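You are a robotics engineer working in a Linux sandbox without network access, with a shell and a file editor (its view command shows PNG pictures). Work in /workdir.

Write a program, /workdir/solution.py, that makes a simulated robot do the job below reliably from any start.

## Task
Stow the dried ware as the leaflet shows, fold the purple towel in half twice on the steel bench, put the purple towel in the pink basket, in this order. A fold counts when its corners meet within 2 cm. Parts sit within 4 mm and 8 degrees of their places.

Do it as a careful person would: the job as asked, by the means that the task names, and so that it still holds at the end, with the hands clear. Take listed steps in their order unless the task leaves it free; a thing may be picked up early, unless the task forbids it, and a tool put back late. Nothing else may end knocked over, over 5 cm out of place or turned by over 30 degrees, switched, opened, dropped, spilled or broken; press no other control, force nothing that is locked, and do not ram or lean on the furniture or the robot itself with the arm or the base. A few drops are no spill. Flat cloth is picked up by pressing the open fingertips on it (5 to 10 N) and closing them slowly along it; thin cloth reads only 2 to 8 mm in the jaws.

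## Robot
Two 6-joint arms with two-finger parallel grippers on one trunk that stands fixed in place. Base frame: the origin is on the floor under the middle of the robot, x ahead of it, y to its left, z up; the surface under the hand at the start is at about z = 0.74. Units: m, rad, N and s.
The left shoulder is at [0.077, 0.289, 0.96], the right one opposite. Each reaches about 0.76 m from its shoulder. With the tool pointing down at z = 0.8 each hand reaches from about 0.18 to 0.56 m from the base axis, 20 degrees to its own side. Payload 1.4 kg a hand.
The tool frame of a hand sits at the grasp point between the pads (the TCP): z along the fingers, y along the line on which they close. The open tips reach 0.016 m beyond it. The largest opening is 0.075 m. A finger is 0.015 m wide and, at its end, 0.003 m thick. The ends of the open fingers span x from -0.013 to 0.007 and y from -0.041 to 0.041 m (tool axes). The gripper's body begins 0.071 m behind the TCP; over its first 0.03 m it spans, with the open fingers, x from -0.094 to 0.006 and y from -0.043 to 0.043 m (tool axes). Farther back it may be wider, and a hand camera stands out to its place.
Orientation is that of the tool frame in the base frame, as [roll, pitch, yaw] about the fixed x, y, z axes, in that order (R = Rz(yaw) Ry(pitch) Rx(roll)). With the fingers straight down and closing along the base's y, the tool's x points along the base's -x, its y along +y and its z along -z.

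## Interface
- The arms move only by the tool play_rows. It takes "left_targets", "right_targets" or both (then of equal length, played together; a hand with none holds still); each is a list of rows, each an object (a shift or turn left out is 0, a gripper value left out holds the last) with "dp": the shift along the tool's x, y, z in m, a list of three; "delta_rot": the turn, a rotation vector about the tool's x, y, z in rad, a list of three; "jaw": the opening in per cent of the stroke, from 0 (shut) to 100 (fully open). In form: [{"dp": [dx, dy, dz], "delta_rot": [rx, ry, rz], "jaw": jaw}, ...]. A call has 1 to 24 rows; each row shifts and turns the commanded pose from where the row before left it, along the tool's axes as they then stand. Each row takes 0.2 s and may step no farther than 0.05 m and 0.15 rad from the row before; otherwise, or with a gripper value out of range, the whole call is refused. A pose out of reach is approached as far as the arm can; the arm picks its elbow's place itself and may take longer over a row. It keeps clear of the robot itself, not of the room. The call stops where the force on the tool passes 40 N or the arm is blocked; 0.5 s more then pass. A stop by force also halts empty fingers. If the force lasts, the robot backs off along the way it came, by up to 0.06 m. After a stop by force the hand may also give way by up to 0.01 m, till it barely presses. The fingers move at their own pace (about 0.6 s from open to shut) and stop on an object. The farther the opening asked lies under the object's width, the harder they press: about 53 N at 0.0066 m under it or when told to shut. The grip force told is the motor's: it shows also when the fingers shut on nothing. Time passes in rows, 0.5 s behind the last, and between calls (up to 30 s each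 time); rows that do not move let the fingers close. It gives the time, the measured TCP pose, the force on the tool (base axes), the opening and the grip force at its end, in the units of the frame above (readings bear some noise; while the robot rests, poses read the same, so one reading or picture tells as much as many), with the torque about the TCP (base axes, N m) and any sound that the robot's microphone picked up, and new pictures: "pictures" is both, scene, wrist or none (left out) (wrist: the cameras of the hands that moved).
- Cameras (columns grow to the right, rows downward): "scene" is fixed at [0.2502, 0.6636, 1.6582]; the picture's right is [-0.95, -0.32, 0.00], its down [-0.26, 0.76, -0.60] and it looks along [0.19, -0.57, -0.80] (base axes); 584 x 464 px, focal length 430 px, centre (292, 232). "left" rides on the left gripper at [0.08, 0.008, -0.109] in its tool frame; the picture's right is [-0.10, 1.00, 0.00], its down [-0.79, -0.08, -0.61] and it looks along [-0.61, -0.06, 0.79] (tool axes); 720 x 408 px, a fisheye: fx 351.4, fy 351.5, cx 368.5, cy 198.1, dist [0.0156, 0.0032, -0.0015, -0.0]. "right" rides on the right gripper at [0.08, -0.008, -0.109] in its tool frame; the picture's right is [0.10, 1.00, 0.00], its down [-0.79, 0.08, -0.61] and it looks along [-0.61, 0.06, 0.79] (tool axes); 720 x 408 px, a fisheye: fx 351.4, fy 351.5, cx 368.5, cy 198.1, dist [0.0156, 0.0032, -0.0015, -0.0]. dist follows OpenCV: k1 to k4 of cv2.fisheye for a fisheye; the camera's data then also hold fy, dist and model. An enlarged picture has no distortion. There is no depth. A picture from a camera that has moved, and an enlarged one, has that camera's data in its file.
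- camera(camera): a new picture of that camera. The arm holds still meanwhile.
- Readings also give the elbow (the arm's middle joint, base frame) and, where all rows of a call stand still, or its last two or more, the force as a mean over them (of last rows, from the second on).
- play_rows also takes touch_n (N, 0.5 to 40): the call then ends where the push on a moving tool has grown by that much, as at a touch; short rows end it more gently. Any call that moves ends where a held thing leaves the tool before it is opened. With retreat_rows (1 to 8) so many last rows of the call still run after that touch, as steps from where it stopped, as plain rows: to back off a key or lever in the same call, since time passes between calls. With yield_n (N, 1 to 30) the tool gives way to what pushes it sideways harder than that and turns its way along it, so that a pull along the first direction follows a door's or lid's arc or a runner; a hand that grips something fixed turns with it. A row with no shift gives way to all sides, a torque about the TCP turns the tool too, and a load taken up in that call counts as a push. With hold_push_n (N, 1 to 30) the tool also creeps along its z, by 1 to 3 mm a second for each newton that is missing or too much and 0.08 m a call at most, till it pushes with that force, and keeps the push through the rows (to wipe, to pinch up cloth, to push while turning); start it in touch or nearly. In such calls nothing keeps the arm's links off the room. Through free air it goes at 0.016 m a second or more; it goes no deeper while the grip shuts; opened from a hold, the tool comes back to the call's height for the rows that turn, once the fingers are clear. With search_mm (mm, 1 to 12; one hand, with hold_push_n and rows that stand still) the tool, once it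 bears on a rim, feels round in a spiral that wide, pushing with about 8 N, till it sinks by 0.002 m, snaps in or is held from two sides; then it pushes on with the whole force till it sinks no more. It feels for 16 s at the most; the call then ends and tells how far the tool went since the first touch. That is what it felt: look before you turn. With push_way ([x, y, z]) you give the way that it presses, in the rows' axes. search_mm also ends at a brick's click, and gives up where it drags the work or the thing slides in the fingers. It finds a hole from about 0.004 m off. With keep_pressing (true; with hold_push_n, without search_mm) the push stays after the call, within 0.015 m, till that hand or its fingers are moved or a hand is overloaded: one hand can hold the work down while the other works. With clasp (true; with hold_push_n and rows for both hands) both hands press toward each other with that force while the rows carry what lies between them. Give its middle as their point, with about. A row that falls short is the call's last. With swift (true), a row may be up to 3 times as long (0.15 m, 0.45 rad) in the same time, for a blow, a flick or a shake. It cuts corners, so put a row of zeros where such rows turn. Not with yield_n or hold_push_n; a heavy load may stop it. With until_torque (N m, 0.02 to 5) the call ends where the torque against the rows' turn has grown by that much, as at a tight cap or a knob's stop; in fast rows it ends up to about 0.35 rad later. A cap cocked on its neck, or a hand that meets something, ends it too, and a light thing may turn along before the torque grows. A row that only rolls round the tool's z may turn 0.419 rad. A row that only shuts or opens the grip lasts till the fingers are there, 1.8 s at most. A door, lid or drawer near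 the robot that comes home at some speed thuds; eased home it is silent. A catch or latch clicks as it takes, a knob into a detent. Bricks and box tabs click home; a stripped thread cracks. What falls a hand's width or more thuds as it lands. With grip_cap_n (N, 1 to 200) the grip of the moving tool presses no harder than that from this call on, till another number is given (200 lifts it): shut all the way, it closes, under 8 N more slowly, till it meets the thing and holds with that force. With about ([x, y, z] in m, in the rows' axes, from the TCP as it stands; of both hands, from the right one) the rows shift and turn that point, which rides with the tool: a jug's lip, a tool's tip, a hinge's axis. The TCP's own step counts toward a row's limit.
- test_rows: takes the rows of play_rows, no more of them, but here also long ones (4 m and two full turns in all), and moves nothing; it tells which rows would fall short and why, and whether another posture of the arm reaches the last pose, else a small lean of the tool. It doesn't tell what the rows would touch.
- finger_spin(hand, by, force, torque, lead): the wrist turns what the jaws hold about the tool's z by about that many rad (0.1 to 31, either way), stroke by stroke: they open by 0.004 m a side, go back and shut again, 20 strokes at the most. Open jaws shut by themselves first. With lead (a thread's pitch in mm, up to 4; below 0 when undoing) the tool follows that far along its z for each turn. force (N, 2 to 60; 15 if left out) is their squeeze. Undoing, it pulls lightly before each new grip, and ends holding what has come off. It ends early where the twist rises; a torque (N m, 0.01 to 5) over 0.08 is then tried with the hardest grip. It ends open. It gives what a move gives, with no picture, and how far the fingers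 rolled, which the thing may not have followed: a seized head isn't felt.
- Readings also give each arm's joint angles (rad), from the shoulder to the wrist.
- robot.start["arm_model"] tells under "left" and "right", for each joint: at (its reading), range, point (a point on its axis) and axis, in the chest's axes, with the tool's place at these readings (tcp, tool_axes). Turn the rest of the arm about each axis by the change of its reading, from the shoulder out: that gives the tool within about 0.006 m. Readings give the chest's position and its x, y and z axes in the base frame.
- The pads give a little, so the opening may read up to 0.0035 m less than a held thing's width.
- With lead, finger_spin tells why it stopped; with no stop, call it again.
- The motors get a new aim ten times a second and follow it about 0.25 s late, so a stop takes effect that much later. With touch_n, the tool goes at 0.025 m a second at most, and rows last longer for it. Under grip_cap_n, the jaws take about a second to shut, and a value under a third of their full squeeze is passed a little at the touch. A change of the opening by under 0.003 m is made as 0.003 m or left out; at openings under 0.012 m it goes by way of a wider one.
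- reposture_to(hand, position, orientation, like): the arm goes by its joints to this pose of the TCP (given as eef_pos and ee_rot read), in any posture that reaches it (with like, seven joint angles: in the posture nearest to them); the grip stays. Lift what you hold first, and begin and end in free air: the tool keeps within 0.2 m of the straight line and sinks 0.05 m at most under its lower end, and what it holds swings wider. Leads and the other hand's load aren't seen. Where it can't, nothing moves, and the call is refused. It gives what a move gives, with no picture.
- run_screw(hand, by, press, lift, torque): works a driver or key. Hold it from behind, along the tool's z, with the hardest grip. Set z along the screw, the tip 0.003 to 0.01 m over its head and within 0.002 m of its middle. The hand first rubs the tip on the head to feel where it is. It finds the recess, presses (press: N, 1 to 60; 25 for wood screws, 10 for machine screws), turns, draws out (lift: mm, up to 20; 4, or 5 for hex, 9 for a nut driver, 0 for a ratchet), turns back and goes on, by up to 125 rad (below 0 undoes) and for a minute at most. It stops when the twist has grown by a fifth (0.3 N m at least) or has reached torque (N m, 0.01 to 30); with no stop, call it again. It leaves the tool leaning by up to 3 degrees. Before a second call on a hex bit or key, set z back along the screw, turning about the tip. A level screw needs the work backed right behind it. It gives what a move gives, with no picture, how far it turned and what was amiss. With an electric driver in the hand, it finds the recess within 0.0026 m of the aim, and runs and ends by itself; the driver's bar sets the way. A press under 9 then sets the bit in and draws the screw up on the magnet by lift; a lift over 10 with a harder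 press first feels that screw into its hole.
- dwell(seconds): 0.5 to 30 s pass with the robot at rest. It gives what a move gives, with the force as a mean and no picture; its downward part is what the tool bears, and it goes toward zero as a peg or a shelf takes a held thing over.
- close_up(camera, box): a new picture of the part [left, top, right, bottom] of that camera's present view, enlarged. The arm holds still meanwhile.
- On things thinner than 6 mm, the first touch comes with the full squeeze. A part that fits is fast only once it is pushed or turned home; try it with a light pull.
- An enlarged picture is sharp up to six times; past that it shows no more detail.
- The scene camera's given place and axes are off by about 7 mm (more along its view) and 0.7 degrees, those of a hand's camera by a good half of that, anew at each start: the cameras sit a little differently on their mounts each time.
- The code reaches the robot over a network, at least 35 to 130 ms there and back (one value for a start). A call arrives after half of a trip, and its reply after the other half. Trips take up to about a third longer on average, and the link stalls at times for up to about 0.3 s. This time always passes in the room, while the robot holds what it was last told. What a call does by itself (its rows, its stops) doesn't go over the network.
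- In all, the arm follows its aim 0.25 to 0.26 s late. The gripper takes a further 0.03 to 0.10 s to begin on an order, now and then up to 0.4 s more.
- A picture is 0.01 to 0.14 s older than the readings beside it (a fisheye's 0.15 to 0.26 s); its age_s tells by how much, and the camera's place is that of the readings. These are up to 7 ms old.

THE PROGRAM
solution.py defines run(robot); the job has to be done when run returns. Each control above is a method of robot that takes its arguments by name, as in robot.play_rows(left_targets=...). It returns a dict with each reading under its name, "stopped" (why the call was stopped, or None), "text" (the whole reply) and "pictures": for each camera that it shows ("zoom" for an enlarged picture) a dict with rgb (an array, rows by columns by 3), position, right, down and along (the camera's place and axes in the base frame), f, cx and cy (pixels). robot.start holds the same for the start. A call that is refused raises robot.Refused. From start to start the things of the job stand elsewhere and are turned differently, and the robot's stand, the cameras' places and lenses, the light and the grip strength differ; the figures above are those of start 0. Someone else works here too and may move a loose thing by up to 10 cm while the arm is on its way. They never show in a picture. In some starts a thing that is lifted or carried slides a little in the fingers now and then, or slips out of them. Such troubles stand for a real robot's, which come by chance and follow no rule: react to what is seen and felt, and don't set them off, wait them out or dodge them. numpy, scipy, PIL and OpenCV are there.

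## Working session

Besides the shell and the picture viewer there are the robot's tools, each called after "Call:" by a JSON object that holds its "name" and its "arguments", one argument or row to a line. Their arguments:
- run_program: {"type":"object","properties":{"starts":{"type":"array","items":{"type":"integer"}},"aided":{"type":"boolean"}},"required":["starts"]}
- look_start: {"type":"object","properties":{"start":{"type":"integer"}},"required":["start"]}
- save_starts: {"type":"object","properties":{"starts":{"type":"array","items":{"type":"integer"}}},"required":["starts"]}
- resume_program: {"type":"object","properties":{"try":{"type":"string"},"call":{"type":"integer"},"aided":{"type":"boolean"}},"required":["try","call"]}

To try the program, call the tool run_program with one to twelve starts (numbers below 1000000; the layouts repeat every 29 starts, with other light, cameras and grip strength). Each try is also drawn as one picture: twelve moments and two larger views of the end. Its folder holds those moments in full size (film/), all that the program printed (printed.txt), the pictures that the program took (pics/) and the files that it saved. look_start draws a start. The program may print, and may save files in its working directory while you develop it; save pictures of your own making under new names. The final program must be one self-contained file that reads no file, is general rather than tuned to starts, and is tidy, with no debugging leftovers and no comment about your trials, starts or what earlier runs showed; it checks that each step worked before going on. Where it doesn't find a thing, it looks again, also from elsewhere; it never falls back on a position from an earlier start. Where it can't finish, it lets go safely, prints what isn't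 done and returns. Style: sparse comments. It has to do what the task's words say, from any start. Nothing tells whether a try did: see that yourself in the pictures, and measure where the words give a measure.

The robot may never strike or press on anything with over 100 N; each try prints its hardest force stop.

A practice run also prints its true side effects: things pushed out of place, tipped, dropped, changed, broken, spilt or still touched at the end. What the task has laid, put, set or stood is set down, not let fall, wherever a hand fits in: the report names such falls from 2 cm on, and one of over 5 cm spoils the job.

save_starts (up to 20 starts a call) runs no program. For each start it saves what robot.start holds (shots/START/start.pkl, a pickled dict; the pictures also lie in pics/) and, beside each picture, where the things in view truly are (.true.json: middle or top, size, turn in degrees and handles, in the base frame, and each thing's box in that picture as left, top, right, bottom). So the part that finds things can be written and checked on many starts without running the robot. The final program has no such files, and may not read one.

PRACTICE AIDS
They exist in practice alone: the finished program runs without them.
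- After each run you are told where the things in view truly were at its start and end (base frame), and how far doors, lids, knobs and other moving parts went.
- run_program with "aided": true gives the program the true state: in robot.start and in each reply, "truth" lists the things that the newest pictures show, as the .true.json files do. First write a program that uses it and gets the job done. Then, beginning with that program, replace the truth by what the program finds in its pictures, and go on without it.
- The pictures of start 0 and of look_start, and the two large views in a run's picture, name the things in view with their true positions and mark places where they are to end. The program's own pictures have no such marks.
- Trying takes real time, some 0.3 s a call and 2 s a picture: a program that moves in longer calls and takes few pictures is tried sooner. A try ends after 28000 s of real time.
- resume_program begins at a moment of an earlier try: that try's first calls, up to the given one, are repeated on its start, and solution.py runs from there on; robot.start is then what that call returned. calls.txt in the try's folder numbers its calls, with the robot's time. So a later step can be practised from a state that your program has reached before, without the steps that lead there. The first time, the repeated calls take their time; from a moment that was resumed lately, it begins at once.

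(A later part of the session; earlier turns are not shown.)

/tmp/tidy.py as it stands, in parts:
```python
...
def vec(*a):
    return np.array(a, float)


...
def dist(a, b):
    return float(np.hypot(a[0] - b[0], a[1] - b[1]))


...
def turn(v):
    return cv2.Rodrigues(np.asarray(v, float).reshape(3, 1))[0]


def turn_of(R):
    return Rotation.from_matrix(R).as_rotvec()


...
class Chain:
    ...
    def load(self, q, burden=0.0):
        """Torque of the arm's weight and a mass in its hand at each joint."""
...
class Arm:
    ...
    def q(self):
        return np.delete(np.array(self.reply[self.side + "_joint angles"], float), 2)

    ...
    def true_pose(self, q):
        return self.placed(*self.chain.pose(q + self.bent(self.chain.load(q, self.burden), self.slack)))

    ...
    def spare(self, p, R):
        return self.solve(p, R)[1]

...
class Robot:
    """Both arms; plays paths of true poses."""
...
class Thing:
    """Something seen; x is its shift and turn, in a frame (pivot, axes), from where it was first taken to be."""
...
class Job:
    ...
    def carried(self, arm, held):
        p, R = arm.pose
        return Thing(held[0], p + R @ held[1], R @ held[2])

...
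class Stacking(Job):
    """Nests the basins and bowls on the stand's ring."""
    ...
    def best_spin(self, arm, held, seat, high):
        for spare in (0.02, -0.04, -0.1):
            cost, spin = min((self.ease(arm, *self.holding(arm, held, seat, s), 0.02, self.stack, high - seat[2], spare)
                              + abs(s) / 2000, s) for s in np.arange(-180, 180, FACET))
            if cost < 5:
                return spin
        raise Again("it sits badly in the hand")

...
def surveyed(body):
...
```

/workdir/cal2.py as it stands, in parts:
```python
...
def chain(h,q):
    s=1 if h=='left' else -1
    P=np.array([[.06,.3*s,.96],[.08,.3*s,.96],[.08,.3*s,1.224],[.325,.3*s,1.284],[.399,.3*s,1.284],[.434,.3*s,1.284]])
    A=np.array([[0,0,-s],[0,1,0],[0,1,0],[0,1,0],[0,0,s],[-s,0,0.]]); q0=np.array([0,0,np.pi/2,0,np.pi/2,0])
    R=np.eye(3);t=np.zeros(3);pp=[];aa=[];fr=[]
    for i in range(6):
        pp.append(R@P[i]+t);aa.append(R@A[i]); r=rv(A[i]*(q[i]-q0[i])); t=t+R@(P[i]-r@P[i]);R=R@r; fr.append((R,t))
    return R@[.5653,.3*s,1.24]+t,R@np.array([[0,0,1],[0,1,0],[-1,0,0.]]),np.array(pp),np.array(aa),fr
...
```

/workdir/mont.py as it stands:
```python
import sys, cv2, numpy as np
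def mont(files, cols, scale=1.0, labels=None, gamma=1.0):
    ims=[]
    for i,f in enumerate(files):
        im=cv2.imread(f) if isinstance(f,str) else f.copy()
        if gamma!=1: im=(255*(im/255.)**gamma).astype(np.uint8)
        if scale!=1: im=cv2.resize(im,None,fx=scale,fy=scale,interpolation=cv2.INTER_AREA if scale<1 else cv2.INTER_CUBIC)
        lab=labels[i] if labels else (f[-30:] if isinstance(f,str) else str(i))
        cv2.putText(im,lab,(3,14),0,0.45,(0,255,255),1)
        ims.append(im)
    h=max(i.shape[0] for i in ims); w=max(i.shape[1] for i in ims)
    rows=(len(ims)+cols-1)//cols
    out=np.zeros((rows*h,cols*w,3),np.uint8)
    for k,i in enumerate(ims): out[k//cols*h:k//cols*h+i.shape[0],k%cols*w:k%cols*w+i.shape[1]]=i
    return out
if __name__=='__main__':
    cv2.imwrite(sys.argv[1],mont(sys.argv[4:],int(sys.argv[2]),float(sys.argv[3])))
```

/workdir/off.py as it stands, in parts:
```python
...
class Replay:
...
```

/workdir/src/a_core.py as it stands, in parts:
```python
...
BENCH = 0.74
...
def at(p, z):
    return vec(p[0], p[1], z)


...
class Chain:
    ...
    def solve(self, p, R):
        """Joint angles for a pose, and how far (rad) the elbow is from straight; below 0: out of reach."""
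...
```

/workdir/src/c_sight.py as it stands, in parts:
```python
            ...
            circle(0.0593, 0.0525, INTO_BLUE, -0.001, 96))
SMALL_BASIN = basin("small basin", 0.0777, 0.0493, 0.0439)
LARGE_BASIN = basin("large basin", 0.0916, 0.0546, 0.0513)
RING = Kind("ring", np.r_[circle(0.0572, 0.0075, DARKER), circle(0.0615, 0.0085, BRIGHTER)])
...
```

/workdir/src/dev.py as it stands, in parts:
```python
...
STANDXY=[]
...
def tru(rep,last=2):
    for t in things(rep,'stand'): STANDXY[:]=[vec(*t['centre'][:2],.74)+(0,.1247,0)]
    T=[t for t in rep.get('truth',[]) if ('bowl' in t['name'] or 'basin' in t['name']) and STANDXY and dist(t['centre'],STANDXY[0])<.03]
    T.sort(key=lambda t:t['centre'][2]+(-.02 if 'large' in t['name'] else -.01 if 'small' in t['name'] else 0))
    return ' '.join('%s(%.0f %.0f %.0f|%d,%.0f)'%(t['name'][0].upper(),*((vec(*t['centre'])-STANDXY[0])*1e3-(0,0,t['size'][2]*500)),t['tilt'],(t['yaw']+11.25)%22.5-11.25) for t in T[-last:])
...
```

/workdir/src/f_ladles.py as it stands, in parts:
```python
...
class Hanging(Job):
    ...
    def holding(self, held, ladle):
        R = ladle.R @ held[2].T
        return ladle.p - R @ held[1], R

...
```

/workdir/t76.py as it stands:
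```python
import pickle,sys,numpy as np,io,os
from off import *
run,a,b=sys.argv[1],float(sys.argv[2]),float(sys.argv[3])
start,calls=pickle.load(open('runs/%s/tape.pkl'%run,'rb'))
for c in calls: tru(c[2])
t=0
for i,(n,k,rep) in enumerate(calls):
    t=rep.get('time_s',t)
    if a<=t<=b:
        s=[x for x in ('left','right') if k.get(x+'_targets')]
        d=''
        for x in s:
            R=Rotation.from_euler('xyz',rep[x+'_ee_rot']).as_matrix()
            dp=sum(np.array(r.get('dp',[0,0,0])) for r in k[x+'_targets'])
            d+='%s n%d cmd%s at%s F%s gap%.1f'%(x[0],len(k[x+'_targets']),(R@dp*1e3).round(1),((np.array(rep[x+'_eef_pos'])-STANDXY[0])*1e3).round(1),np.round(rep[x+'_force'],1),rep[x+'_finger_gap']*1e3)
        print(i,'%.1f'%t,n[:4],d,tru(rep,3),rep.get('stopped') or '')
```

```bash
cd /workdir; awk '/DONE1/{print; exit} {print}' runs/088_start173/log.txt | grep -v "miss" | cut -c1-200 | tail -42
```

```text
   in hand yawerr 1.8 [0.76] [ 0.  -0.  -0.1] [-0.1 -0.   0. ] tilt 0.2 0.0034
   near  [ 0.9  0.2 48.1] [-3.3  1.6 -2.1] B(-1 -2 36|0,-2) B(-1 -3 50|0,2)
   open  [ 1.9 -2.2 48.6] [ 5.8 -2.9  0.2] B(-1 -2 36|0,-2) B(-1 -2 45|0,-2)
   back  away [ 1.   -0.03] [ 2.8 -1.5  0. ] B(-1 -2 36|0,-2) B(-1 -2 45|0,-2)
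   measure b 0.69 [-1.9 -1.1] z 45.1 tilt 0.8 B(-1 -2 26|0,-2) B(-1 -2 36|0,-2) B(-1 -2 45|0,-2) bts
plan bowl left (260, -1, 0) 393.4
   moved 0.4 tilt 0.2
   moved 1.1 tilt 0.1
   in hand yawerr 1.1 [0.73] [ 0.4 -0.4 -0.3] [-1.3 -0.5  0.8] tilt 1.5 0.003
   in hand yawerr 0.1 [0.77] [-0.1  0.  -0.1] [-0.1 -0.  -0.1] tilt 0.6 0.003
   in hand yawerr 0.7 [0.75] [0. 0. 0.] [0. 0. 0.] tilt 0.3 0.003
   near  [ 1.4 -1.4 59.8] [ 0.   0.3 -1. ] B(0 -2 45|0,-2) B(2 -1 61|1,0)
   open  [ 1.9 -0.1 59.2] [ 3.6 -1.9  0. ] B(-1 -2 45|0,-2) B(-1 -2 54|0,-2)
   back  away [ 0.84 -0.54] [ 4.3 -2.6 -0.6] B(-1 -2 45|0,-2) B(-1 -2 54|0,-2)
   measure b 0.70 [-1.2 -0.8] z 53.7 tilt 1.0 B(-1 -2 36|0,-2) B(-1 -2 45|0,-2) B(-1 -2 54|0,-2) ts
plan bowl right (0, 1, -45) 436.5
   moved 0.2 tilt 0.6
   moved 3.7 tilt 0.9
   in hand yawerr -1.4 [0.72] [1.2 0.2 0.1] [ 3.3 -0.8  1.6] tilt 2.6 0.0042
   in hand yawerr -1.4 [0.72] [-0.5  0.2 -1.1] [-0.4  1.7  0.1] tilt 5.0 0.0042
   in hand yawerr -1.6 [0.72] [-0.3  0.3  0. ] [-0.   0.1  0.2] tilt 0.6 0.0042
   near  [ 0.8  0.3 68. ] [3.  1.3 0.8] B(8 3 58|10,-2) B(2 -2 70|1,-2)
   open  [-4.8 -2.7 62.6] [4.7 2.6 0.1] B(11 5 57|7,-0) B(9 4 66|7,-0)
   back  away [ 0.99 -0.1 ] [ 4.5  1.9 -0.6] B(9 5 56|5,0) B(8 4 65|5,2)
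   measure b 0.70 [6.1 3.4] z 66.1 tilt 5.0 B(7 3 45|0,1) B(9 5 56|5,0) B(8 4 65|5,2) t
   measure b 0.69 [6.4 5.3] z 67.0 tilt 5.1 B(7 3 45|0,1) B(9 5 56|5,0) B(8 4 65|5,2) s
   nudge left [0.99 0.11 0.  ] 43.0
   nudged [-0.  -0.2  0.1] [ 5.4 -3.6  0.8] B(8 5 56|5,2) B(8 4 65|5,2)
   measure b 0.69 [6.5 4.1] z 65.2 tilt 4.6 B(7 3 45|0,1) B(9 5 56|5,2) B(8 4 65|5,2) ts
   nudge left [0.99 0.11 0.  ] 43.0
   nudged [ 0.7 -0.   1.1] [ 5.8 -3.8  0.5] B(8 5 56|5,2) B(7 4 65|5,2)
   measure b 0.70 [5.3 4.3] z 65.6 tilt 4.1 B(6 3 45|0,1) B(8 5 55|5,2) B(7 4 65|5,2) ts
   nudge left [0.99 0.11 0.  ] 43.0
   nudged [-0.1  0.7  1.1] [ 2.9 -2.2  0.4] B(7 5 55|5,2) B(7 4 65|5,2)
   measure b 0.69 [5.4 4.4] z 64.7 tilt 3.9 B(6 3 45|0,2) B(7 5 55|5,2) B(7 4 65|5,2) ts
   nudge left [0.99 0.11 0.  ] 43.0
   nudged [ 0.3 -1.3  3.6] [-0.3 -0.3  0.5] B(7 4 55|4,2) B(7 4 65|4,2)
   measure b 0.69 [4.9 4.3] z 65.2 tilt 3.5 B(6 3 45|0,2) B(7 4 55|4,2) B(7 4 65|4,2) ts
   nudge left [0.99 0.11 0.  ] 43.0
   nudged [0.9 1.1 0.6] [ 6.  -1.9 -0.5] B(5 2 54|1,2) B(4 2 63|1,2)
   measure b 0.69 [3.7 3.6] z 63.3 tilt 0.4 B(5 2 45|0,2) B(5 2 53|0,2) B(5 2 63|0,2) ts
DONE1 L(1 -1 8|0,-2) S(1 0 12|0,4) B(5 3 17|0,2) B(5 3 26|0,2) B(5 3 35|0,1) B(5 2 45|0,2) B(5 2 53|0,2) B(5 2 63|0,2) 567.0 wall 850
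```

```bash
cd /workdir; python3 t76.py 088_start173 452 482 | cut -c1-200; for d in runs/08[3578]_*; do [ -f $d/log.txt ] || continue; echo -n "${d:5:3} ${d:14} "; grep "^plan" $d/log.txt | sed -e 's/plan //' -e 's/large basin/L/' -e 's/small basin/S/' -e 's/bowl //' -e 's/eft//' -e 's/ight//' -e 's/([0-9]*, -*1, //' -e 's/).*//' | tr -d ' ' | tr '\n' ' '; echo; done | cut -c1-170
```

```text
267 452.3 play r n5 cmd[ 0.9 -0.  14.9] at[-293.4 -603.1   74.1] F[-0.2  0.  -2.5] gap4.2 B(-1 -2 36|0,-2) B(-1 -2 45|0,-2) B(-1 -2 54|0,-2) 
268 452.3 came  B(-1 -2 36|0,-2) B(-1 -2 45|0,-2) B(-1 -2 54|0,-2) 
269 457.1 play r n19 cmd[-171.5  257.7  116.1] at[-211.7 -260.2  164.9] F[-2.5 -1.8 -1.8] gap4.2 B(-1 -2 36|0,-2) B(-1 -2 45|0,-2) B(-1 -2 54|0,-2) 
270 461.5 play r n19 cmd[ 15.7 257.3  -1.8] at[-57.    9.4 157.4] F[-4.8 -3.4 -3.2] gap4.2 B(10 4 45|1,-1) B(13 6 57|8,-2) B(-5 -9 100|5,-2) 
271 461.5 came  B(10 4 45|1,-1) B(13 6 57|8,-2) B(-5 -9 100|5,-2) 
272 463.1 play r n2 cmd[2.1 5.8 0.3] at[-56.3  14.1 152.1] F[ 1.8 -0.1 -1.6] gap4.2 B(10 4 45|1,-1) B(13 6 57|8,-2) B(-1 -6 96|1,-2) 
273 464.4 play r n3 cmd[  0.1   0.4 -22.7] at[-54.  16. 137.] F[ 0.3 -0.1  0.3] gap4.2 B(10 4 45|1,-1) B(13 6 57|8,-2) B(1 -4 83|0,-2) 
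274 465.4 play r n2 cmd[ 0.3 -1.1 -8.5] at[-51.4  16.8 130. ] F[1.  0.4 1.2] gap4.2 B(9 4 45|1,-1) B(12 5 57|8,-2) B(5 -1 78|1,-2) 
275 466.5 play r n2 cmd[-3.2 -1.3 -1.7] at[-51.8  16.3 130. ] F[-4.6 -2.5 -0.7] gap4.2 B(9 3 45|1,-1) B(12 5 57|8,-2) B(4 -1 77|1,-2) 
276 466.5 came  B(9 3 45|1,-1) B(12 5 57|8,-2) B(3 -1 77|1,-2) 
277 467.9 play r n2 cmd[-1.9 -1.2 -8.6] at[-52.1  16.4 124.4] F[-4.4 -2.8  0.9] gap4.2 B(8 2 46|3,-1) B(10 4 58|10,-2) B(4 -1 72|1,-2) 
278 468.9 play r n2 cmd[-2.1 -1.  -1.8] at[-53.3  16.5 123.3] F[1.9 1.4 0.3] gap4.2 B(7 1 46|3,-1) B(9 3 58|10,-2) B(3 -2 71|1,-2) 
279 470.0 play r n2 cmd[-0.7 -2.  -2.3] at[-53.3  15.7 123.1] F[3.  1.3 0.8] gap4.2 B(6 1 46|3,-1) B(8 3 58|10,-2) B(2 -2 70|1,-2) 
280 471.1 play r n2 cmd[-2.   0.2 -0.1] at[-57.5  13.1 117.9] F[4.7 2.6 0.1] gap16.0 B(8 3 45|1,-1) B(11 5 57|7,-0) B(9 4 66|7,-0) 
281 472.5 play r n4 cmd[ -9.  -11.9  14.3] at[-67.6   0.2 130.1] F[ 4.5  1.9 -0.6] gap16.0 B(7 3 45|0,1) B(9 5 56|5,0) B(8 4 65|5,2) 
282 474.1 play r n5 cmd[-0.5 -2.5 38.4] at[-69.5  -3.  165.6] F[ 1.3  0.  -1.1] gap31.9 B(7 3 45|0,1) B(9 5 56|5,0) B(8 4 65|5,2) 
283 474.1 came  B(7 3 45|0,1) B(9 5 56|5,0) B(8 4 65|5,2) 
284 477.7 play r n11 cmd[  6.9 -36.6  18.8] at[-75.5 -45.6 169.6] F[3.2 1.5 0.2] gap31.9 B(7 3 45|0,1) B(9 5 56|5,0) B(8 4 65|5,2) 
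285 477.7 came  B(7 3 45|0,1) B(9 5 56|5,0) B(8 4 65|5,2) 
083 130 Lr0 Lr0 Lr0 Lr0 Lr0 Lr0 Lr0 Lr0 
083 131 Lr0 Sr0 l0 l0 l0 l0 l0 r0 
083 132 Lr0 Lr0 Sr0 l0 l0 l0 l-36 l-36 l-36 l-36 l-36 l-36 l-36 l-36 l-36 l-36 l-36 l-36 l-36 l-36 l-36 l-36 
083 133 Lr0 Lr0 Sr0 l0 l0 l0 l0 l0 r0 
083 134 Lr0 Sr0 l0 l0 l0 l0 l-24 r0 
083 135 Lr0 Sr0 l0 l0 l0 l0 l0 r0 r0 
083 136 Lr0 Lr0 Sr0 l0 l0 l0 l0 l0 r0 l0 
083 137 Lr0 Sr0 l0 l0 l0 l0 l0 l0 r-36 
083 138 Lr0 Sr0 l0 l0 l0 l0 l0 r0 
083 139 Lr0 Sr0 l0 l0 l0 l0 l0 r0 
083 140 Lr0 Sr0 l0 l0 l0 l-24 l-36 r-36 
083 141 Lr0 Sr0 l-36 l-36 l-36 l-36 l-36 l-36 l-36 r0 l-36 r0 r0 r0 r0 r0 r0 r0 r-24 
085 142 Lr0 Sr0 l0 l0 l0 l0 l0 r-24 
085 143 Lr0 Sr0 l0 l0 l0 l0 l0 r-36 
085 144 Lr0 Lr0 Lr-45 Sr0 l0 l0 l0 l0 l0 r-45 
085 145 Lr0 Sr0 Sr0 l0 l0 l0 l0 l0 r0 
085 146 Lr0 Sr0 l0 l0 l0 l0 l0 r-36 
085 147 Lr0 Sr0 l0 l0 l0 l0 l0 r0 
085 148 Lr0 Lr0 Sr0 l0 l0 l0 l0 l0 r-45 
085 149 Lr0 Sr0 l0 l0 l0 l0 l0 r0 
085 150 Lr0 Sr0 l0 l0 l0 l0 l0 r0 
085 151 Lr0 Ll0 Sr0 l0 l0 l0 l0 l0 r-45 
085 152 Lr0 Sr0 l0 l0 l0 l0 l0 r0 
085 153 Lr0 Sr0 l0 l0 l0 l0 l0 r0 
087 155 Lr0 Sr0 l0 l0 l0 l0 l0 r0 
087 156 Lr0 Sr0 l0 l0 l0 l0 l0 r-36 l-24 r-36 r-36 
087 157 Lr0 Sr0 l0 l0 l0 l0 l0 r-24 
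087 158 Lr0 Sr0 Sr0 l-36 l-24 l-36 l-36 l-36 r0 
087 159 Lr0 Sr0 l0 l0 l0 l0 l0 r0 
087 160 Lr0 Sr0 l0 l0 l0 l0 l0 r0 
087 161 Lr0 Sr0 l0 l0 l-24 l-36 l-36 r0 
087 162 Lr0 Sr0 l0 l0 l0 l0 l0 r0 
087 163 Lr0 Sr0 l0 l0 l0 l0 l0 l0 r0 l-36 
087 164 Lr0 Sr0 l0 l0 l0 l0 l0 r0 
087 165 Lr0 Sr0 l0 l0 l0 l0 l0 r0 
087 166 Lr0 Sr0 l0 l0 l0 l0 l0 r-36 
088 167 Lr0 Lr0 Sr0 l0 l0 l0 l0 l0 r0 
088 168 Lr0 Sr0 l0 l0 l0 l0 l0 r0 l0 
088 169 Lr0 Sr0 l0 l0 l0 l0 l-24 l-36 r-36 
088 170 Lr0 Lr-36 Lr-36 Lr-36 Lr-36 Lr-24 Lr-36 Sr0 l-36 l-36 l-36 l-36 l-36 r0 
088 171 Lr0 Sr0 l0 l0 l0 l0 l0 r0 
088 172 Lr0 Sr0 l0 l0 l0 l0 l0 l0 r-36 
088 173 Lr0 Sr0 l0 l0 l0 l0 l0 r-45 
088 174 Lr0 Sr0 l0 l0 l0 l0 l0 r0 l0 
088 175 Lr0 Sr0 l0 l0 l0 l0 l0 r-36 
088 176 Lr0 Sr0 l0 l0 l0 l0 l0 r0 
088 177 Lr0 Lr-36 Lr-12 Lr-36 Sr0 l0 l0 l0 l0 l0 l0 r-45 
088 178 Lr0 Sr0 l0 l0 l0 l0 l0 r0 
```

```bash
cd /workdir; cat > t78.py <<'EOF'
# replay the stacking; at every carry print the planned and the commanded way of the vessel
import sys,os
from off import *
run=sys.argv[1]; upto=float(sys.argv[2]); frm=float(sys.argv[3])
r=Replay(run)
ca=Stacking.carry
def carry(s,arm,held,seat,high):
    t=s.body.reply['time_s']
    if t>frm:
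        spin=s.best_spin(arm,held,seat,high); last=s.holding(arm,held,at(seat,high),spin)
        print(t,'high %.0f'%((high-BENCH)*1e3),'spin',spin,'spare',arm.spare(*last),arm.spare(*s.holding(arm,held,seat,spin)),'q',arm.solve(*last)[0].round(2), 'range',arm.chain.range.T.round(2))
        ai=s.body.aims
        def aims(paths,step,angle):
            A=ai(paths,step,angle)
            for a in A[::2]+A[-1:]:
                p,R=arm.true_pose(arm.chain.solve(*a[arm])[0]); T=Thing(held[0],p+R@held[1],R@held[2]); print('   ',((T.p-at(s.room.stand.p,BENCH))*1e3).round(),'tilt %.1f'%T.tilt,'spare %.2f'%arm.spare(p,R))
            return A
        s.body.aims=aims
        out=ca(s,arm,held,seat,high); del s.body.aims
        print('got',((s.carried(arm,out).p-at(s.room.stand.p,BENCH))*1e3).round(),s.carried(arm,out).tilt, 'q',arm.q.round(2),'aim q',arm.chain.solve(*arm.aim)[0].round(2))
        if t>upto-20: raise SystemExit
        return out
    return ca(s,arm,held,seat,high)
Stacking.carry=carry
body=Robot(r); room=surveyed(body); Stacking(room).run()
EOF
time python3 t78.py 088_start173 460 440 2>&1 | tail -40; sed -n 95,181p src/a_core.py
```

```text
452.3 high 119 spin 157.5 spare 0.2448699597458508 0.41049883585414104 q [ 0.59  0.99  0.8   0.57  1.4  -0.69] range [[-2.58 -1.54  0.03 -1.54  0.03 -2.06]
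 [ 3.02  2.06  3.05  1.54  3.11  2.06]]
    [-352. -611.   45.] tilt 1.4 spare 0.67
    [-348. -597.   75.] tilt 0.0 spare 0.69
    [-335. -566.   82.] tilt 0.0 spare 0.70
    [-321. -534.   89.] tilt 0.0 spare 0.72
    [-304. -501.   95.] tilt 0.0 spare 0.75
    [-287. -466.  102.] tilt 0.0 spare 0.77
    [-267. -430.  109.] tilt 0.0 spare 0.80
    [-248. -391.  115.] tilt 0.0 spare 0.85
    [-226. -353.  119.] tilt 0.0 spare 0.90
    [-203. -316.  119.] tilt 0.0 spare 0.93
    [-180. -276.  119.] tilt 0.0 spare 0.96
    [-158. -234.  119.] tilt 0.0 spare 1.01
    [-137. -191.  119.] tilt 0.0 spare 1.08
    [-118. -145.  119.] tilt 0.0 spare 1.17
    [-101.  -98.  119.] tilt 0.0 spare 1.30
    [-86. -51. 119.] tilt 0.0 spare 1.30
    [-43. -25. 119.] tilt 0.0 spare 0.81
    [ -0.   0. 119.] tilt 0.0 spare 0.24
    [ -0.   0. 119.] tilt 0.0 spare 0.24
got [-7. -8. 99.] 5.022606544695395 q [ 0.58  1.04  0.73  0.64  1.37 -0.67] aim q [ 0.59  0.99  0.8   0.57  1.4  -0.69]
            r = turn(axis * angle)
            t, R = t + R @ (point - r @ point), R @ r
            out.append((t, R))
        return out

    def pose(self, q):
        t, R = self.frames(q)[-1]
        return t + R @ self.TCP_AT, R @ self.TCP_AXES

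    def load(self, q, burden=0.0):
        """Torque of the arm's weight and a mass in its hand at each joint."""
        frames, torque = self.frames(q), np.zeros(6)
        mass, moment = burden, burden * (frames[5][0] + frames[5][1] @ self.TCP_AT)
        for i in range(5, 0, -1):
            (t, R), (m, centre) = frames[i], self.MASSES[i - 1]
            mass, moment = mass + m, moment + m * (t + R @ centre)
            lever, axis = moment - mass * (t + R @ self.AXIS_AT[i]), R @ self.axes[i]
            torque[i] = 9.81 * (axis[1] * lever[0] - axis[0] * lever[1])
        return torque

    def solve(self, p, R):
        """Joint angles for a pose, and how far (rad) the elbow is from straight; below 0: out of reach."""
        w = p - 0.1663 * R[:, 2] - 0.044 * R[:, 0] - self.origin - self.AXIS_AT[0]
        az = np.arctan2(w[1], w[0])
        out, side = vec(np.cos(az), np.sin(az), 0), vec(-np.sin(az), np.cos(az), 0)
        z = R[:, 2]
        yaw, pitch = np.arcsin(np.clip(z @ side, -1, 1)), np.arctan2(-z[2], z @ out)
        r, h = w @ out - 0.074 * np.cos(pitch) - 0.02, w[2] + 0.074 * np.sin(pitch)
        a, b, d = 0.264, 0.2522, np.hypot(r, h)
        shoulder = np.pi / 2 - np.arctan2(h, r) - np.arccos(np.clip((a * a + d * d - b * b) / (2 * a * d), -1, 1))
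        elbow = np.pi + 0.2402 - np.arccos(np.clip((a * a + b * b - d * d) / (2 * a * b), -1, 1))
        x0 = -(out * np.sin(pitch) + UP * np.cos(pitch))
        roll = np.arctan2(R[:, 0] @ np.cross(z, x0), R[:, 0] @ x0)
        q = vec(-self.sign * az, shoulder, elbow, pitch - shoulder - elbow + np.pi / 2,
                np.pi / 2 + self.sign * yaw, -self.sign * roll)
        return q, 12 * (a + b - d)


class Camera:
    """A picture with the place and axes (right, down, along) it was taken from."""

    def __init__(self, data, p=None, R=None):
        self.data, self.rgb = data, data["rgb"]
        self.p = np.array(data["position"], float) if p is None else p
        if R is None:
            u, _, v = np.linalg.svd(np.c_[data["right"], data["down"], data["along"]])
            R = u @ v
        self.R = R
        self.f = vec(data["f"], data.get("fy", data["f"]))
        self.centre = vec(data["cx"], data["cy"])
        self.dist = data.get("dist")
        self.size = vec(*self.rgb.shape[1::-1])
        self.room = np.ones(self.rgb.shape[:2], np.float32)

    def _bend(self, t):
        k, t2 = self.dist, t * t
        return t * (1 + t2 * (k[0] + t2 * (k[1] + t2 * (k[2] + t2 * k[3]))))

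    def project(self, points):
        d = (np.asarray(points, float) - self.p) @ self.R
        if self.dist is None:
            return self.centre + self.f * d[..., :2] / np.maximum(d[..., 2:], 1e-4)
        r = np.hypot(d[..., :1], d[..., 1:2]) + 1e-12
        return self.centre + self.f * d[..., :2] / r * self._bend(np.arctan2(r, d[..., 2:]))

    def rays(self, pixels):
        m = (np.asarray(pixels, float) - self.centre) / self.f
        if self.dist is None:
            return unit(np.concatenate([m, np.ones_like(m[..., :1])], -1)) @ self.R.T
        t = r = np.hypot(m[..., :1], m[..., 1:]) + 1e-12
        for _ in range(6):
            t = t + r - self._bend(t)
        return np.concatenate([m / r * np.sin(t), np.cos(t)], -1) @ self.R.T

    def on_level(self, pixels, z):
        d = self.rays(pixels)
        return self.p + d * ((z - self.p[2]) / np.minimum(d[..., 2:], -1e-3))

    def sees(self, pixels, margin=3):
        return np.all((pixels > margin) & (pixels < self.size - margin), axis=-1)


def sample(image, pixels):
    flat = np.asarray(pixels, np.float32).reshape(-1, 2)
    grid = np.r_[flat, np.zeros((-len(flat) % 512 or 512, 2), np.float32)].reshape(-1, 512, 2) - 0.5
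    out = cv2.remap(image, grid[..., 0], grid[..., 1], cv2.INTER_LINEAR, borderMode=cv2.BORDER_REPLICATE)
    return out.reshape((-1,) + image.shape[2:])[:len(flat)].reshape(np.shape(pixels)[:-1] + image.shape[2:])
real	1m4.392s
user	1m4.280s
sys	0m0.485s
```

```bash
cd /workdir; cat > t79.py <<'EOF'
import pickle,sys,numpy as np,glob,re
from off import *
for d in sorted(glob.glob('runs/08[578]_*')):
    try: start,calls=pickle.load(open(d+'/tape.pkl','rb'))
    except Exception: continue
    for c in calls: tru(c[2])
    out=[]
    for i,(n,k,rep) in enumerate(calls):
        if n=='camera' and calls[i-1][0]=='play_rows':
            kk=calls[i-1][1]; side='left' if 'left_targets' in kk else 'right'
            if len(kk[side+'_targets'])<9 or calls[i-1][2][side+'_finger_gap']>.008: continue
            B=re.findall(r'([BSL])\((-?\d+) (-?\d+) (-?\d+)\|(\d+)',tru(rep,2))
            if len(B)==2 and B[1][0]=='B' and int(B[1][3])-int(B[0][3])>25:
                R=Rotation.from_euler('xyz',calls[i-1][2][side+'_ee_rot']).as_matrix()
                out.append('%s%d/t%s'%(side[0],int(B[1][3])-int(B[0][3])-53,B[1][4]))
    print(d[5:8],d[14:],*out)
EOF
python3 t79.py
```

```text
085 142 l7/t3 l9/t1 l8/t1 l-2/t2 l-11/t3 r8/t1
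085 143 l7/t1 l8/t1 l10/t1 l5/t1 l1/t2 r22/t1
085 144 l11/t0 l13/t0 l13/t1 l16/t2 l13/t0 r14/t1
085 145 l11/t1 l5/t2 l9/t2 l13/t1 l10/t1 r14/t1
085 146 l13/t1 l9/t0 l4/t1 l11/t1 l10/t1 r10/t1
085 147 l7/t1 l11/t1 l9/t1 l8/t0 l8/t3 r3/t3
085 148 l10/t1 l11/t0 l10/t1 l11/t1 l12/t0 r7/t1
085 149 l10/t1 l10/t0 l9/t1 l10/t2 l3/t1 r11/t1
085 150 l9/t1 l10/t1 l11/t1 l11/t2 l10/t1 r11/t1
085 151 l9/t2 l12/t0 l10/t0 l13/t0 l5/t4 r16/t1
085 152 l14/t1 l4/t1 l11/t2 l15/t2 l12/t0 r12/t1
085 153 l10/t1 l10/t0 l10/t1 l15/t2 l13/t0 r13/t0
087 155 l10/t1 l7/t1 l9/t1 l7/t1 l8/t1 r11/t3
087 156 l9/t1 l10/t1 l8/t1 l10/t3 l12/t1 r10/t2
087 157 l9/t1 l7/t0 l8/t0 l1/t2 l-14/t4 r10/t1
087 158 l10/t1 l11/t1 l11/t2 l8/t2 l4/t2 r2/t2
087 159 l11/t0 l9/t1 l7/t2 l12/t1 l10/t1 r12/t1
087 160 l10/t1 l10/t1 l11/t0 l7/t1 l12/t0 r16/t1
087 161 l53/t5 l20/t1 l29/t2 l11/t1 l10/t1 r13/t1
087 162 l13/t1 l9/t0 l15/t0 l13/t2 l12/t1 r10/t1
087 163 l5/t1 l3/t2 l14/t1 l4/t0 r13/t3 l12/t1
087 164 l10/t1 l12/t0 l15/t0 l12/t1 l10/t1 r15/t1
087 165 l9/t1 l9/t1 l9/t2 l9/t2 l6/t1 r12/t0
087 166 l9/t1 l9/t1 l-1/t2 l-24/t4 l-7/t3 r15/t1
088 167 l11/t1 l3/t1 l11/t0 l13/t1 l12/t0 r13/t1
088 168 l10/t1 l9/t1 l9/t0 l11/t0 r12/t1 l12/t1
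088 169 l43/t4 l36/t3 l54/t6 l58/t5 l17/t1 r11/t1
088 170 l11/t1 l0/t2 l37/t2 l49/t4 l17/t2 r-1/t2
088 171 l14/t0 l9/t1 l11/t1 l5/t2 r10/t0
088 172 l12/t1 l5/t2 l9/t2 l6/t1 r52/t4
088 173 l11/t1 l10/t0 l10/t1 l11/t2 l12/t0 r-10/t5
088 174 l9/t1 l8/t1 l13/t0 l11/t0 r9/t2 l14/t2
088 175 l13/t1 l11/t1 l11/t0 l10/t0 l10/t1 r13/t1
088 176 l12/t1 l12/t1 l10/t0 l12/t3 l9/t3 r11/t0
088 177 l11/t1 l9/t0 l13/t1 l7/t3 l11/t0 r16/t1
088 178 l12/t1 l11/t0 l15/t1 l14/t0 l10/t0 r8/t2
```

```bash
cd /workdir; cat > t80.py <<'EOF'
# integrate the rows as the robot would; print reading minus command after each call
import pickle,sys,numpy as np
from off import *
run,a,b=sys.argv[1],float(sys.argv[2]),float(sys.argv[3])
start,calls=pickle.load(open('runs/%s/tape.pkl'%run,'rb'))
for c in calls: tru(c[2])
rd=lambda rep,x:(np.array(rep[x+'_eef_pos']),Rotation.from_euler('xyz',rep[x+'_ee_rot']).as_matrix())
A={x:rd(start,x) for x in('left','right')}
for i,(n,k,rep) in enumerate(calls):
    if n!='play_rows': continue
    for x in A:
        if not k.get(x+'_targets'): continue
        p,R=A[x]
        for r in k[x+'_targets']: p,R=p+R@vec(*r.get('dp',(0,0,0))),R@turn(vec(*r.get('delta_rot',(0,0,0))))
        A[x]=p,R; q,Q=rd(rep,x)
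        if a<=rep['time_s']<=b: print(i,'%.1f'%rep['time_s'],x[0],'n%d'%len(k[x+'_targets']),'at',((q-STANDXY[0])*1e3).round(),'err',((q-p)*1e3).round(1),np.degrees(turn_of(Q@R.T)).round(1),'gap %.1f'%(rep[x+'_finger_gap']*1e3),tru(rep,2),rep['stopped'] or '',[l for l in rep['text'].split('\n') if 'reach' in l or 'short' in l])
        if rep['stopped'] or np.linalg.norm(q-p)>.02: A[x]=q,Q; print('      reset') if a<=rep['time_s']<=b else 0
EOF
grep "^plan" runs/087_start166/log.txt; python3 t80.py 087_start166 262 400 | cut -c1-190
```

```text
plan large basin right (90, 1, 0) 61.5
plan small basin right (80, 1, 0) 95.0
plan bowl left (90, 1, 0) 182.3
plan bowl left (180, 1, 0) 214.4
plan bowl left (200, 1, 0) 245.8
plan bowl left (270, -1, 0) 277.2
plan bowl left (270, -1, 0) 313.2
plan bowl right (0, 1, -36) 356.2
165 265.2 l n19 at [-56.  20. 156.] err [ 0.3  0.7 -4.3] [0.4 0.7 0. ] gap 3.9 B(0 -2 27|0,-0) B(-6 5 78|2,2)  []
167 266.8 l n2 at [-59.  20. 153.] err [-2.2  2.9 -7.7] [ 1.2  1.6 -0.1] gap 3.9 B(0 -2 27|0,-0) B(-5 4 81|1,2)  []
168 268.3 l n5 at [-58.  20. 118.] err [-0.8  2.6 -5.1] [ 1.   0.8 -0.1] gap 3.9 B(0 -2 27|0,-0) B(-3 2 47|1,2)  []
169 269.3 l n2 at [-57.  18. 118.] err [-1.4  2.6 -2.8] [ 1.   0.7 -0.3] gap 3.9 B(0 -2 27|0,-0) B(0 1 49|0,2)  []
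170 270.3 l n2 at [-56.  18. 117.] err [-1.6  2.9 -2.7] [ 1.   0.8 -0.1] gap 3.9 B(0 -2 27|0,-0) B(0 0 48|0,2)  []
172 271.4 l n2 at [-57.  16. 110.] err [-2.6  2.2 -2.7] [ 0.8  1.  -0. ] gap 3.9 B(0 -2 27|0,-0) B(-1 0 42|0,2)  []
173 272.3 l n2 at [-56.  16. 111.] err [-2.2  1.1 -0.8] [0.6 0.8 0.2] gap 3.9 B(0 -2 27|0,-0) B(1 -1 43|0,2)  []
174 273.3 l n2 at [-56.  16. 106.] err [-1.6  0.6 -3.4] [0.5 0.6 0.1] gap 3.9 B(0 -2 27|0,0) B(0 -1 37|0,2)  []
175 274.3 l n2 at [-57.  16. 107.] err [-0.2 -0.1 -2.8] [0.4 0.3 0.1] gap 15.9 B(0 -2 27|0,-0) B(0 -1 37|0,2)  []
176 275.6 l n4 at [-62.  19. 127.] err [ 1.8 -0.5 -1.7] [ 0.2 -0.2  0.1] gap 15.9 B(0 -2 27|0,-0) B(0 -1 37|0,2)  []
177 277.2 l n5 at [-65.  20. 167.] err [ 1.2 -0.3 -1.3] [ 0.1 -0.4  0.1] gap 31.8 B(0 -2 27|0,-0) B(0 -1 37|0,2)  []
179 283.4 l n16 at [-366.   80.  118.] err [-1.2 -1.6  0.5] [-0.2 -0.   0.4] gap 31.8 B(0 -2 27|0,-0) B(0 -1 37|0,2)  []
181 285.5 l n5 at [-365.   86.   79.] err [ 0.2 -3.   0.8] [-0.4 -0.1  0.4] gap 31.8 B(0 -2 27|0,-0) B(0 -1 37|0,2)  []
183 286.7 l n2 at [-364.   89.   78.] err [ 0.6 -3.2  1. ] [-0.2  0.1 -0.1] gap 31.8 B(0 -2 27|0,-0) B(0 -1 37|0,2)  []
184 288.1 l n4 at [-365.   98.   59.] err [-0.5 -1.6  1.1] [-0.3  0.   0.1] gap 31.8 B(0 -2 27|0,-0) B(0 -1 37|0,2)  []
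185 289.0 l n2 at [-364.   97.   58.] err [-0.5 -1.2  0.3] [-0.1  0.3  0.1] gap 31.8 B(0 -2 27|0,-0) B(0 -1 37|0,2)  []
186 290.1 l n2 at [-364.   97.   58.] err [-0.6 -0.1 -0.9] [-0.1  0.3 -0.1] gap 31.8 B(0 -2 27|0,-0) B(0 -1 37|0,2)  []
187 291.3 l n2 at [-363.   97.   58.] err [ 0.5 -0.5 -0.2] [-0. -0. -0.] gap 11.7 B(0 -2 27|0,-0) B(0 -1 37|0,2)  []
188 292.2 l n1 at [-362.   96.   58.] err [ 0.9 -1.3 -0.4] [-0.2 -0.   0.1] gap 4.2 B(0 -2 27|0,-0) B(0 -1 37|0,2)  []
189 293.8 l n5 at [-361.   95.   71.] err [ 2.7 -2.8 -2.8] [-0.7 -0.6  0.1] gap 4.2 B(0 -2 27|0,-0) B(0 -1 37|0,2)  []
191 298.3 l n17 at [-232.   85.  156.] err [-1.4  0.1 -3.4] [0.1 0.7 0.1] gap 4.2 B(0 -2 27|0,-0) B(0 -1 37|0,2)  []
192 302.2 l n17 at [-32.  41. 169.] err [ 5.5 -2.3  3.6] [-0.4 -1.2  0.2] gap 4.2 B(-2 -1 38|3,2) B(-13 8 66|4,-3)  []
194 303.7 l n2 at [-46.  47. 163.] err [-2.8  2.3 -2.2] [0.7 0.9 0.4] gap 4.2 B(0 -2 37|0,2) B(-13 6 96|2,-4)  []
195 305.3 l n5 at [-43.  45. 120.] err [ 0.7 -0.2 -3.7] [ 0.2 -0.1  0.3] gap 4.2 B(-2 0 38|3,2) B(-5 3 53|1,-4)  []
196 306.2 l n2 at [-40.  43. 125.] err [-2.2  0.9 -1.6] [0.7 0.8 0.4] gap 4.2 B(-2 0 37|0,1) B(-3 1 59|1,-4)  []
197 307.2 l n2 at [-39.  42. 120.] err [-3.5  1.4 -4.5] [0.8 1.  0.2] gap 4.2 B(-2 0 37|0,1) B(-1 0 54|0,-4)  []
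199 308.3 l n2 at [-39.  42. 114.] err [-4.7  1.7 -5.4] [0.8 1.4 0. ] gap 4.2 B(-2 0 37|0,1) B(-1 0 49|0,-4)  []
200 309.3 l n2 at [-37.  42. 116.] err [-4.6  1.4 -3.9] [ 0.6  1.6 -0. ] gap 4.2 B(-2 0 37|0,1) B(0 -1 51|0,-4)  []
201 310.2 l n2 at [-35.  43. 116.] err [-1.2 -0.2 -3.2] [0.2 0.5 0. ] gap 16.2 B(-2 0 36|0,1) B(-1 0 47|1,-4)  []
202 311.6 l n4 at [-37.  48. 136.] err [ 1.8 -0.7 -3. ] [0.  0.  0.3] gap 16.2 B(-2 0 36|0,1) B(-2 0 47|1,-3)  []
203 313.2 l n5 at [-38.  50. 180.] err [ 2.1 -0.6  1.9] [-0.4 -0.5  0.3] gap 32.1 B(-2 0 36|0,1) B(-2 0 47|1,-3)  []
205 317.8 l n13 at [-233.  192.  147.] err [-0.4  0.5 -2.9] [ 0.1  0.4 -0.4] gap 32.1 B(-2 0 36|0,1) B(-2 0 47|1,-3)  []
206 320.8 l n12 at [-362.  287.  116.] err [-1.2 -0.4 -0.3] [-0.3  0.1 -0.3] gap 32.1 B(-2 0 36|0,1) B(-2 0 47|1,-3)  []
208 322.9 l n5 at [-361.  294.   76.] err [ 0.6 -1.2 -1.1] [-0.2  0.1  0.1] gap 32.1 B(-2 0 36|0,1) B(-2 0 47|1,-3)  []
210 324.1 l n2 at [-362.  295.   76.] err [ 0.3 -1.8 -2.5] [-0.2  0.3  0.3] gap 32.1 B(-2 0 36|0,1) B(-2 0 47|1,-3)  []
211 325.5 l n4 at [-362.  303.   60.] err [ 0.2 -2.3 -0.5] [-0.3  0.1  0.3] gap 32.1 B(-2 0 36|0,1) B(-2 0 47|1,-3)  []
212 326.4 l n2 at [-361.  304.   59.] err [ 0.4 -2.6 -0.4] [-0.6  0.1  0.2] gap 32.1 B(-2 0 36|0,1) B(-2 0 47|1,-3)  []
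213 327.8 l n2 at [-362.  304.   58.] err [ 0.2 -1.9 -1.3] [-0.3 -0.1  0.1] gap 12.3 B(-2 0 36|0,1) B(-2 0 47|1,-3)  []
214 328.8 l n1 at [-361.  304.   58.] err [ 0.6 -2.3 -1.2] [-0.2 -0.1  0.2] gap 4.5 B(-2 0 36|0,1) B(-2 0 47|1,-3)  []
215 330.3 l n5 at [-360.  304.   72.] err [ 1.8 -2.4 -2.6] [-0.3 -0.5  0.2] gap 4.2 B(-2 0 36|0,1) B(-2 0 47|1,-3)  []
217 334.6 l n17 at [-226.  165.  167.] err [-3.7  0.2 -2.4] [-0.2  0.7  0.3] gap 4.2 B(-2 0 36|0,1) B(-2 0 47|1,-3)  []
218 338.3 l n16 at [-41.  47. 173.] err [-1.9  2.1 -2.8] [0.5 0.7 0.4] gap 4.2 B(-2 0 46|0,-3) B(-12 9 92|3,0)  []
220 339.9 l n2 at [-39.  43. 174.] err [-2.3  1.8 -1.9] [0.6 0.7 0.1] gap 4.2 B(-2 0 46|0,-3) B(-3 1 108|0,-2)  []
221 341.5 l n5 at [-39.  44. 128.] err [-2.7  2.8 -5.9] [0.8 1.3 0.1] gap 4.2 B(-2 0 46|0,-3) B(-1 1 61|1,-2)  []
222 342.4 l n2 at [-37.  41. 135.] err [-1.8  1.8 -3.2] [ 0.7  1.  -0.1] gap 4.2 B(-2 0 46|0,-3) B(2 -1 70|1,-2)  []
223 343.4 l n2 at [-39.  43. 128.] err [-3.1  2.1 -7.1] [ 0.8  1.2 -0.3] gap 4.2 B(-2 0 46|0,-3) B(-1 0 61|0,-2)  []
225 344.5 l n2 at [-38.  42. 129.] err [-3.3  1.1 -3. ] [ 0.7  1.2 -0.3] gap 4.2 B(-2 0 46|0,-3) B(1 0 64|0,-1)  []
226 345.5 l n2 at [-38.  43. 125.] err [-3.7  1.9 -3.9] [ 0.7  1.5 -0.2] gap 4.2 B(-1 0 46|0,-3) B(0 0 60|0,-1)  []
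227 346.4 l n2 at [-38.  43. 125.] err [-3.9  2.1 -4.5] [ 0.6  1.7 -0.1] gap 4.2 B(-1 0 46|0,-3) B(0 0 60|0,-1)  []
228 347.4 l n2 at [-36.  42. 126.] err [ 0.1  0.3 -2.8] [ 0.1  0.3 -0.1] gap 16.2 B(-1 0 46|0,-3) B(-1 0 56|0,-3)  []
229 348.8 l n4 at [-41.  47. 146.] err [ 1.1 -1.  -2. ] [-0.1 -0.2 -0.1] gap 16.2 B(-1 0 46|0,-3) B(-1 0 56|0,-3)  []
230 350.3 l n5 at [-42.  48. 189.] err [ 2.  -1.4  2. ] [-0.2 -0.4  0.1] gap 32.4 B(-1 0 46|0,-3) B(-1 0 56|0,-3)  []
232 356.2 l n21 at [-383.  332.  229.] err [ 2.1 -0.4 -0.1] [ 0.2 -0.1 -0.3] gap 32.4 B(-1 0 46|0,-3) B(-1 0 56|0,-3)  []
233 360.9 r n18 at [-280. -571.  113.] err [-1.5  1.   1.9] [ 0.3 -0.   0.1] gap 32.4 B(-1 0 46|0,-3) B(-1 0 56|0,-3)  []
235 362.9 r n5 at [-287. -585.   78.] err [-0.7 -0.2  2.1] [ 0.1 -0.6 -0.2] gap 32.4 B(-1 0 46|0,-3) B(-1 0 56|0,-3)  []
237 364.5 r n4 at [-293. -597.   63.] err [-0.7 -0.5  2.3] [ 0.1 -0.4 -0.2] gap 32.4 B(-1 0 46|0,-3) B(-1 0 56|0,-3)  []
238 365.5 r n2 at [-294. -596.   60.] err [-1.7  0.6  1.3] [-0.  -0.5 -0.2] gap 32.4 B(-1 0 46|0,-3) B(-1 0 56|0,-3)  []
239 366.6 r n2 at [-295. -597.   59.] err [-2.2 -0.2 -0.1] [ 0.1 -0.3 -0. ] gap 12.3 B(-1 0 46|0,-3) B(-1 0 56|0,-3)  []
240 367.6 r n1 at [-294. -597.   60.] err [-0.9  0.   0.3] [ 0.2 -0.5 -0.1] gap 3.9 B(-1 0 46|0,-3) B(-1 0 56|0,-3)  []
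241 369.2 r n5 at [-293. -597.   72.] err [-0.5 -0.3 -2.4] [ 0.2 -0.6 -0.1] gap 3.9 B(-1 0 46|0,-3) B(-1 0 56|0,-3)  []
243 373.9 r n19 at [-214. -258.  166.] err [-5.2  1.  -0.4] [ 0.5  0.3 -0.5] gap 3.9 B(-1 0 46|0,-3) B(-1 0 56|0,-3)  []
244 378.2 r n19 at [-58.   5. 162.] err [-7.8 -2.2 -5.2] [-0.7  1.8 -0.5] gap 3.9 B(-1 0 56|0,-3) B(-5 -4 126|0,-2)  []
246 379.9 r n2 at [-50.  11. 164.] err [-7.2 -0.9 -3.3] [-0.3  1.6 -0.5] gap 3.9 B(-1 0 56|0,-3) B(-2 -2 118|0,-2)  []
247 381.4 r n5 at [-50.  12. 125.] err [-7.2 -0.6 -0.6] [-0.3  1.4 -0.5] gap 3.9 B(-1 0 56|0,-3) B(0 -1 79|0,-2)  []
248 382.4 r n2 at [-50.  10. 121.] err [-6.5 -1.2 -2.9] [-0.   1.4 -0.5] gap 3.9 B(-1 0 56|0,-3) B(-1 -2 75|0,-2)  []
249 383.3 r n2 at [-50.  10. 123.] err [-5.9 -0.9 -2.7] [ 0.   1.2 -0.4] gap 3.9 B(-1 0 56|0,-3) B(-1 -2 77|0,-2)  []
251 384.5 r n2 at [-51.  10. 117.] err [-5.3 -0.9  0.1] [ 0.3  0.9 -0.5] gap 3.9 B(-1 0 56|0,-3) B(-1 -2 71|0,-2)  []
252 385.4 r n2 at [-50.  10. 116.] err [-5.2  0.   1. ] [ 0.1  0.6 -0.3] gap 3.9 B(-1 0 56|0,-3) B(0 -2 71|1,-2)  []
253 386.4 r n2 at [-49.   9. 116.] err [-3.1 -0.4  1.9] [ 0.1  0.4 -0.2] gap 3.9 B(-1 0 56|0,-3) B(1 -2 71|1,-2)  []
254 387.4 r n2 at [-46.  11. 118.] err [1.6 0.8 3.9] [ 0.2 -0.7  0.1] gap 15.9 B(-2 0 55|1,-4) B(0 -2 70|2,-2)  []
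255 388.7 r n4 at [-56.   2. 131.] err [1.1 0.9 0.7] [ 0.1 -0.3  0.1] gap 15.9 B(-3 0 55|0,-1) B(-3 0 65|0,-0)  []
256 390.3 r n5 at [-61.  -1. 167.] err [-1.4 -0.4 -1.9] [ 0.  -0.2  0. ] gap 32.1 B(-3 0 55|0,-1) B(-3 0 65|0,-0)  []
258 393.4 r n10 at [-70. -43. 168.] err [-1.5  0.5 -0.1] [ 0.3 -0.1 -0. ] gap 32.1 B(-3 0 55|0,-1) B(-3 0 65|0,-0)  []
260 398.5 r n19 at [-389. -326.  232.] err [ 0.3 -1.7  1.3] [-0.3 -0.4  0.1] gap 32.1 B(-3 0 55|0,-1) B(-3 0 65|0,-0)  []
```

```bash
cd /workdir; cat > t81.py <<'EOF'
import pickle,sys,numpy as np
from off import *
run=sys.argv[1]
start,calls=pickle.load(open('runs/%s/tape.pkl'%run,'rb'))
for c in calls: tru(c[2])
for i in map(int,sys.argv[2:]):
    n,k,rep=calls[i]
    print(i,n,rep.get('left_eef_pos'),rep.get('left_ee_rot'),rep.get('left_joint angles'))
    for t in rep['truth']:
        if 'bowl' in t['name'] and dist(t['centre'],STANDXY[0])<.05 and t['centre'][2]>.8: print('    ',t)
EOF
python3 t81.py 087_start166 192 193 194 | cut -c1-330; python3 t78.py 087_start166 300 290 2>&1 | tail -22
```

```text
192 play_rows [0.6127, 0.0354, 0.9094] [2.703, 0.042, 0.787] [0.469, 1.133, 0.0, 0.447, 1.154, 1.403, -1.84]
     {'name': 'blue-rimmed rice bowl', 'centre': [0.632, 0.003, 0.833], 'size': [0.122, 0.122, 0.053], 'yaw': 132.0, 'tilt': 4, 'foot_top_z': [0.801, 0.865]}
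     {'name': 'blue-rimmed rice bowl', 'centre': [0.643, -0.006, 0.804], 'size': [0.122, 0.122, 0.053], 'yaw': -133.0, 'tilt': 3, 'foot_top_z': [0.774, 0.834]}
193 camera None None None
     {'name': 'blue-rimmed rice bowl', 'centre': [0.631, 0.003, 0.834], 'size': [0.122, 0.122, 0.053], 'yaw': 132.0, 'tilt': 4, 'foot_top_z': [0.802, 0.866]}
     {'name': 'blue-rimmed rice bowl', 'centre': [0.643, -0.006, 0.804], 'size': [0.122, 0.122, 0.053], 'yaw': -133.0, 'tilt': 3, 'foot_top_z': [0.774, 0.834]}
194 play_rows [0.5986, 0.0421, 0.903] [2.765, 0.064, 0.785] [0.468, 1.11, 0.0, 0.492, 1.197, 1.398, -1.845]
     {'name': 'blue-rimmed rice bowl', 'centre': [0.632, 0.001, 0.862], 'size': [0.122, 0.122, 0.053], 'yaw': 131.0, 'tilt': 2, 'foot_top_z': [0.833, 0.892]}
     {'name': 'blue-rimmed rice bowl', 'centre': [0.645, -0.007, 0.803], 'size': [0.122, 0.122, 0.053], 'yaw': -133.0, 'tilt': 0, 'foot_top_z': [0.776, 0.83]}
293.8 high 101 spin -135.0 spare 0.05490958322610329 0.21550321628903046 q [ 0.47  1.11  0.5   1.15  1.4  -1.84] range [[-2.58 -1.54  0.03 -1.54  0.03 -2.06]
 [ 3.02  2.06  3.05  1.54  3.11  2.06]]
    [-354.  163.   47.] tilt 1.4 spare 0.45
    [-338.  160.   74.] tilt 0.1 spare 0.39
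    [-311.  155.   79.] tilt 0.1 spare 0.43
    [-284.  148.   84.] tilt 0.1 spare 0.48
    [-259.  140.   89.] tilt 0.1 spare 0.54
    [-235.  129.   94.] tilt 0.1 spare 0.60
    [-213.  117.   99.] tilt 0.1 spare 0.67
    [-191.  106.  101.] tilt 0.1 spare 0.74
    [-169.   95.  101.] tilt 0.1 spare 0.81
    [-149.   84.  101.] tilt 0.1 spare 0.86
    [-131.   73.  101.] tilt 0.1 spare 0.88
    [-116.   63.  101.] tilt 0.1 spare 0.66
    [-102.   53.  101.] tilt 0.1 spare 0.44
    [-89.  46. 101.] tilt 0.1 spare 0.21
    [-45.  23. 101.] tilt 0.1 spare 0.21
    [ -0.   0. 101.] tilt 0.1 spare 0.05
    [ -0.   0. 101.] tilt 0.1 spare 0.05
got [  7.  -2. 104.] 1.2352356248156802 q [ 0.47  1.13  0.45  1.15  1.4  -1.84] aim q [ 0.47  1.11  0.5   1.15  1.4  -1.84]
```

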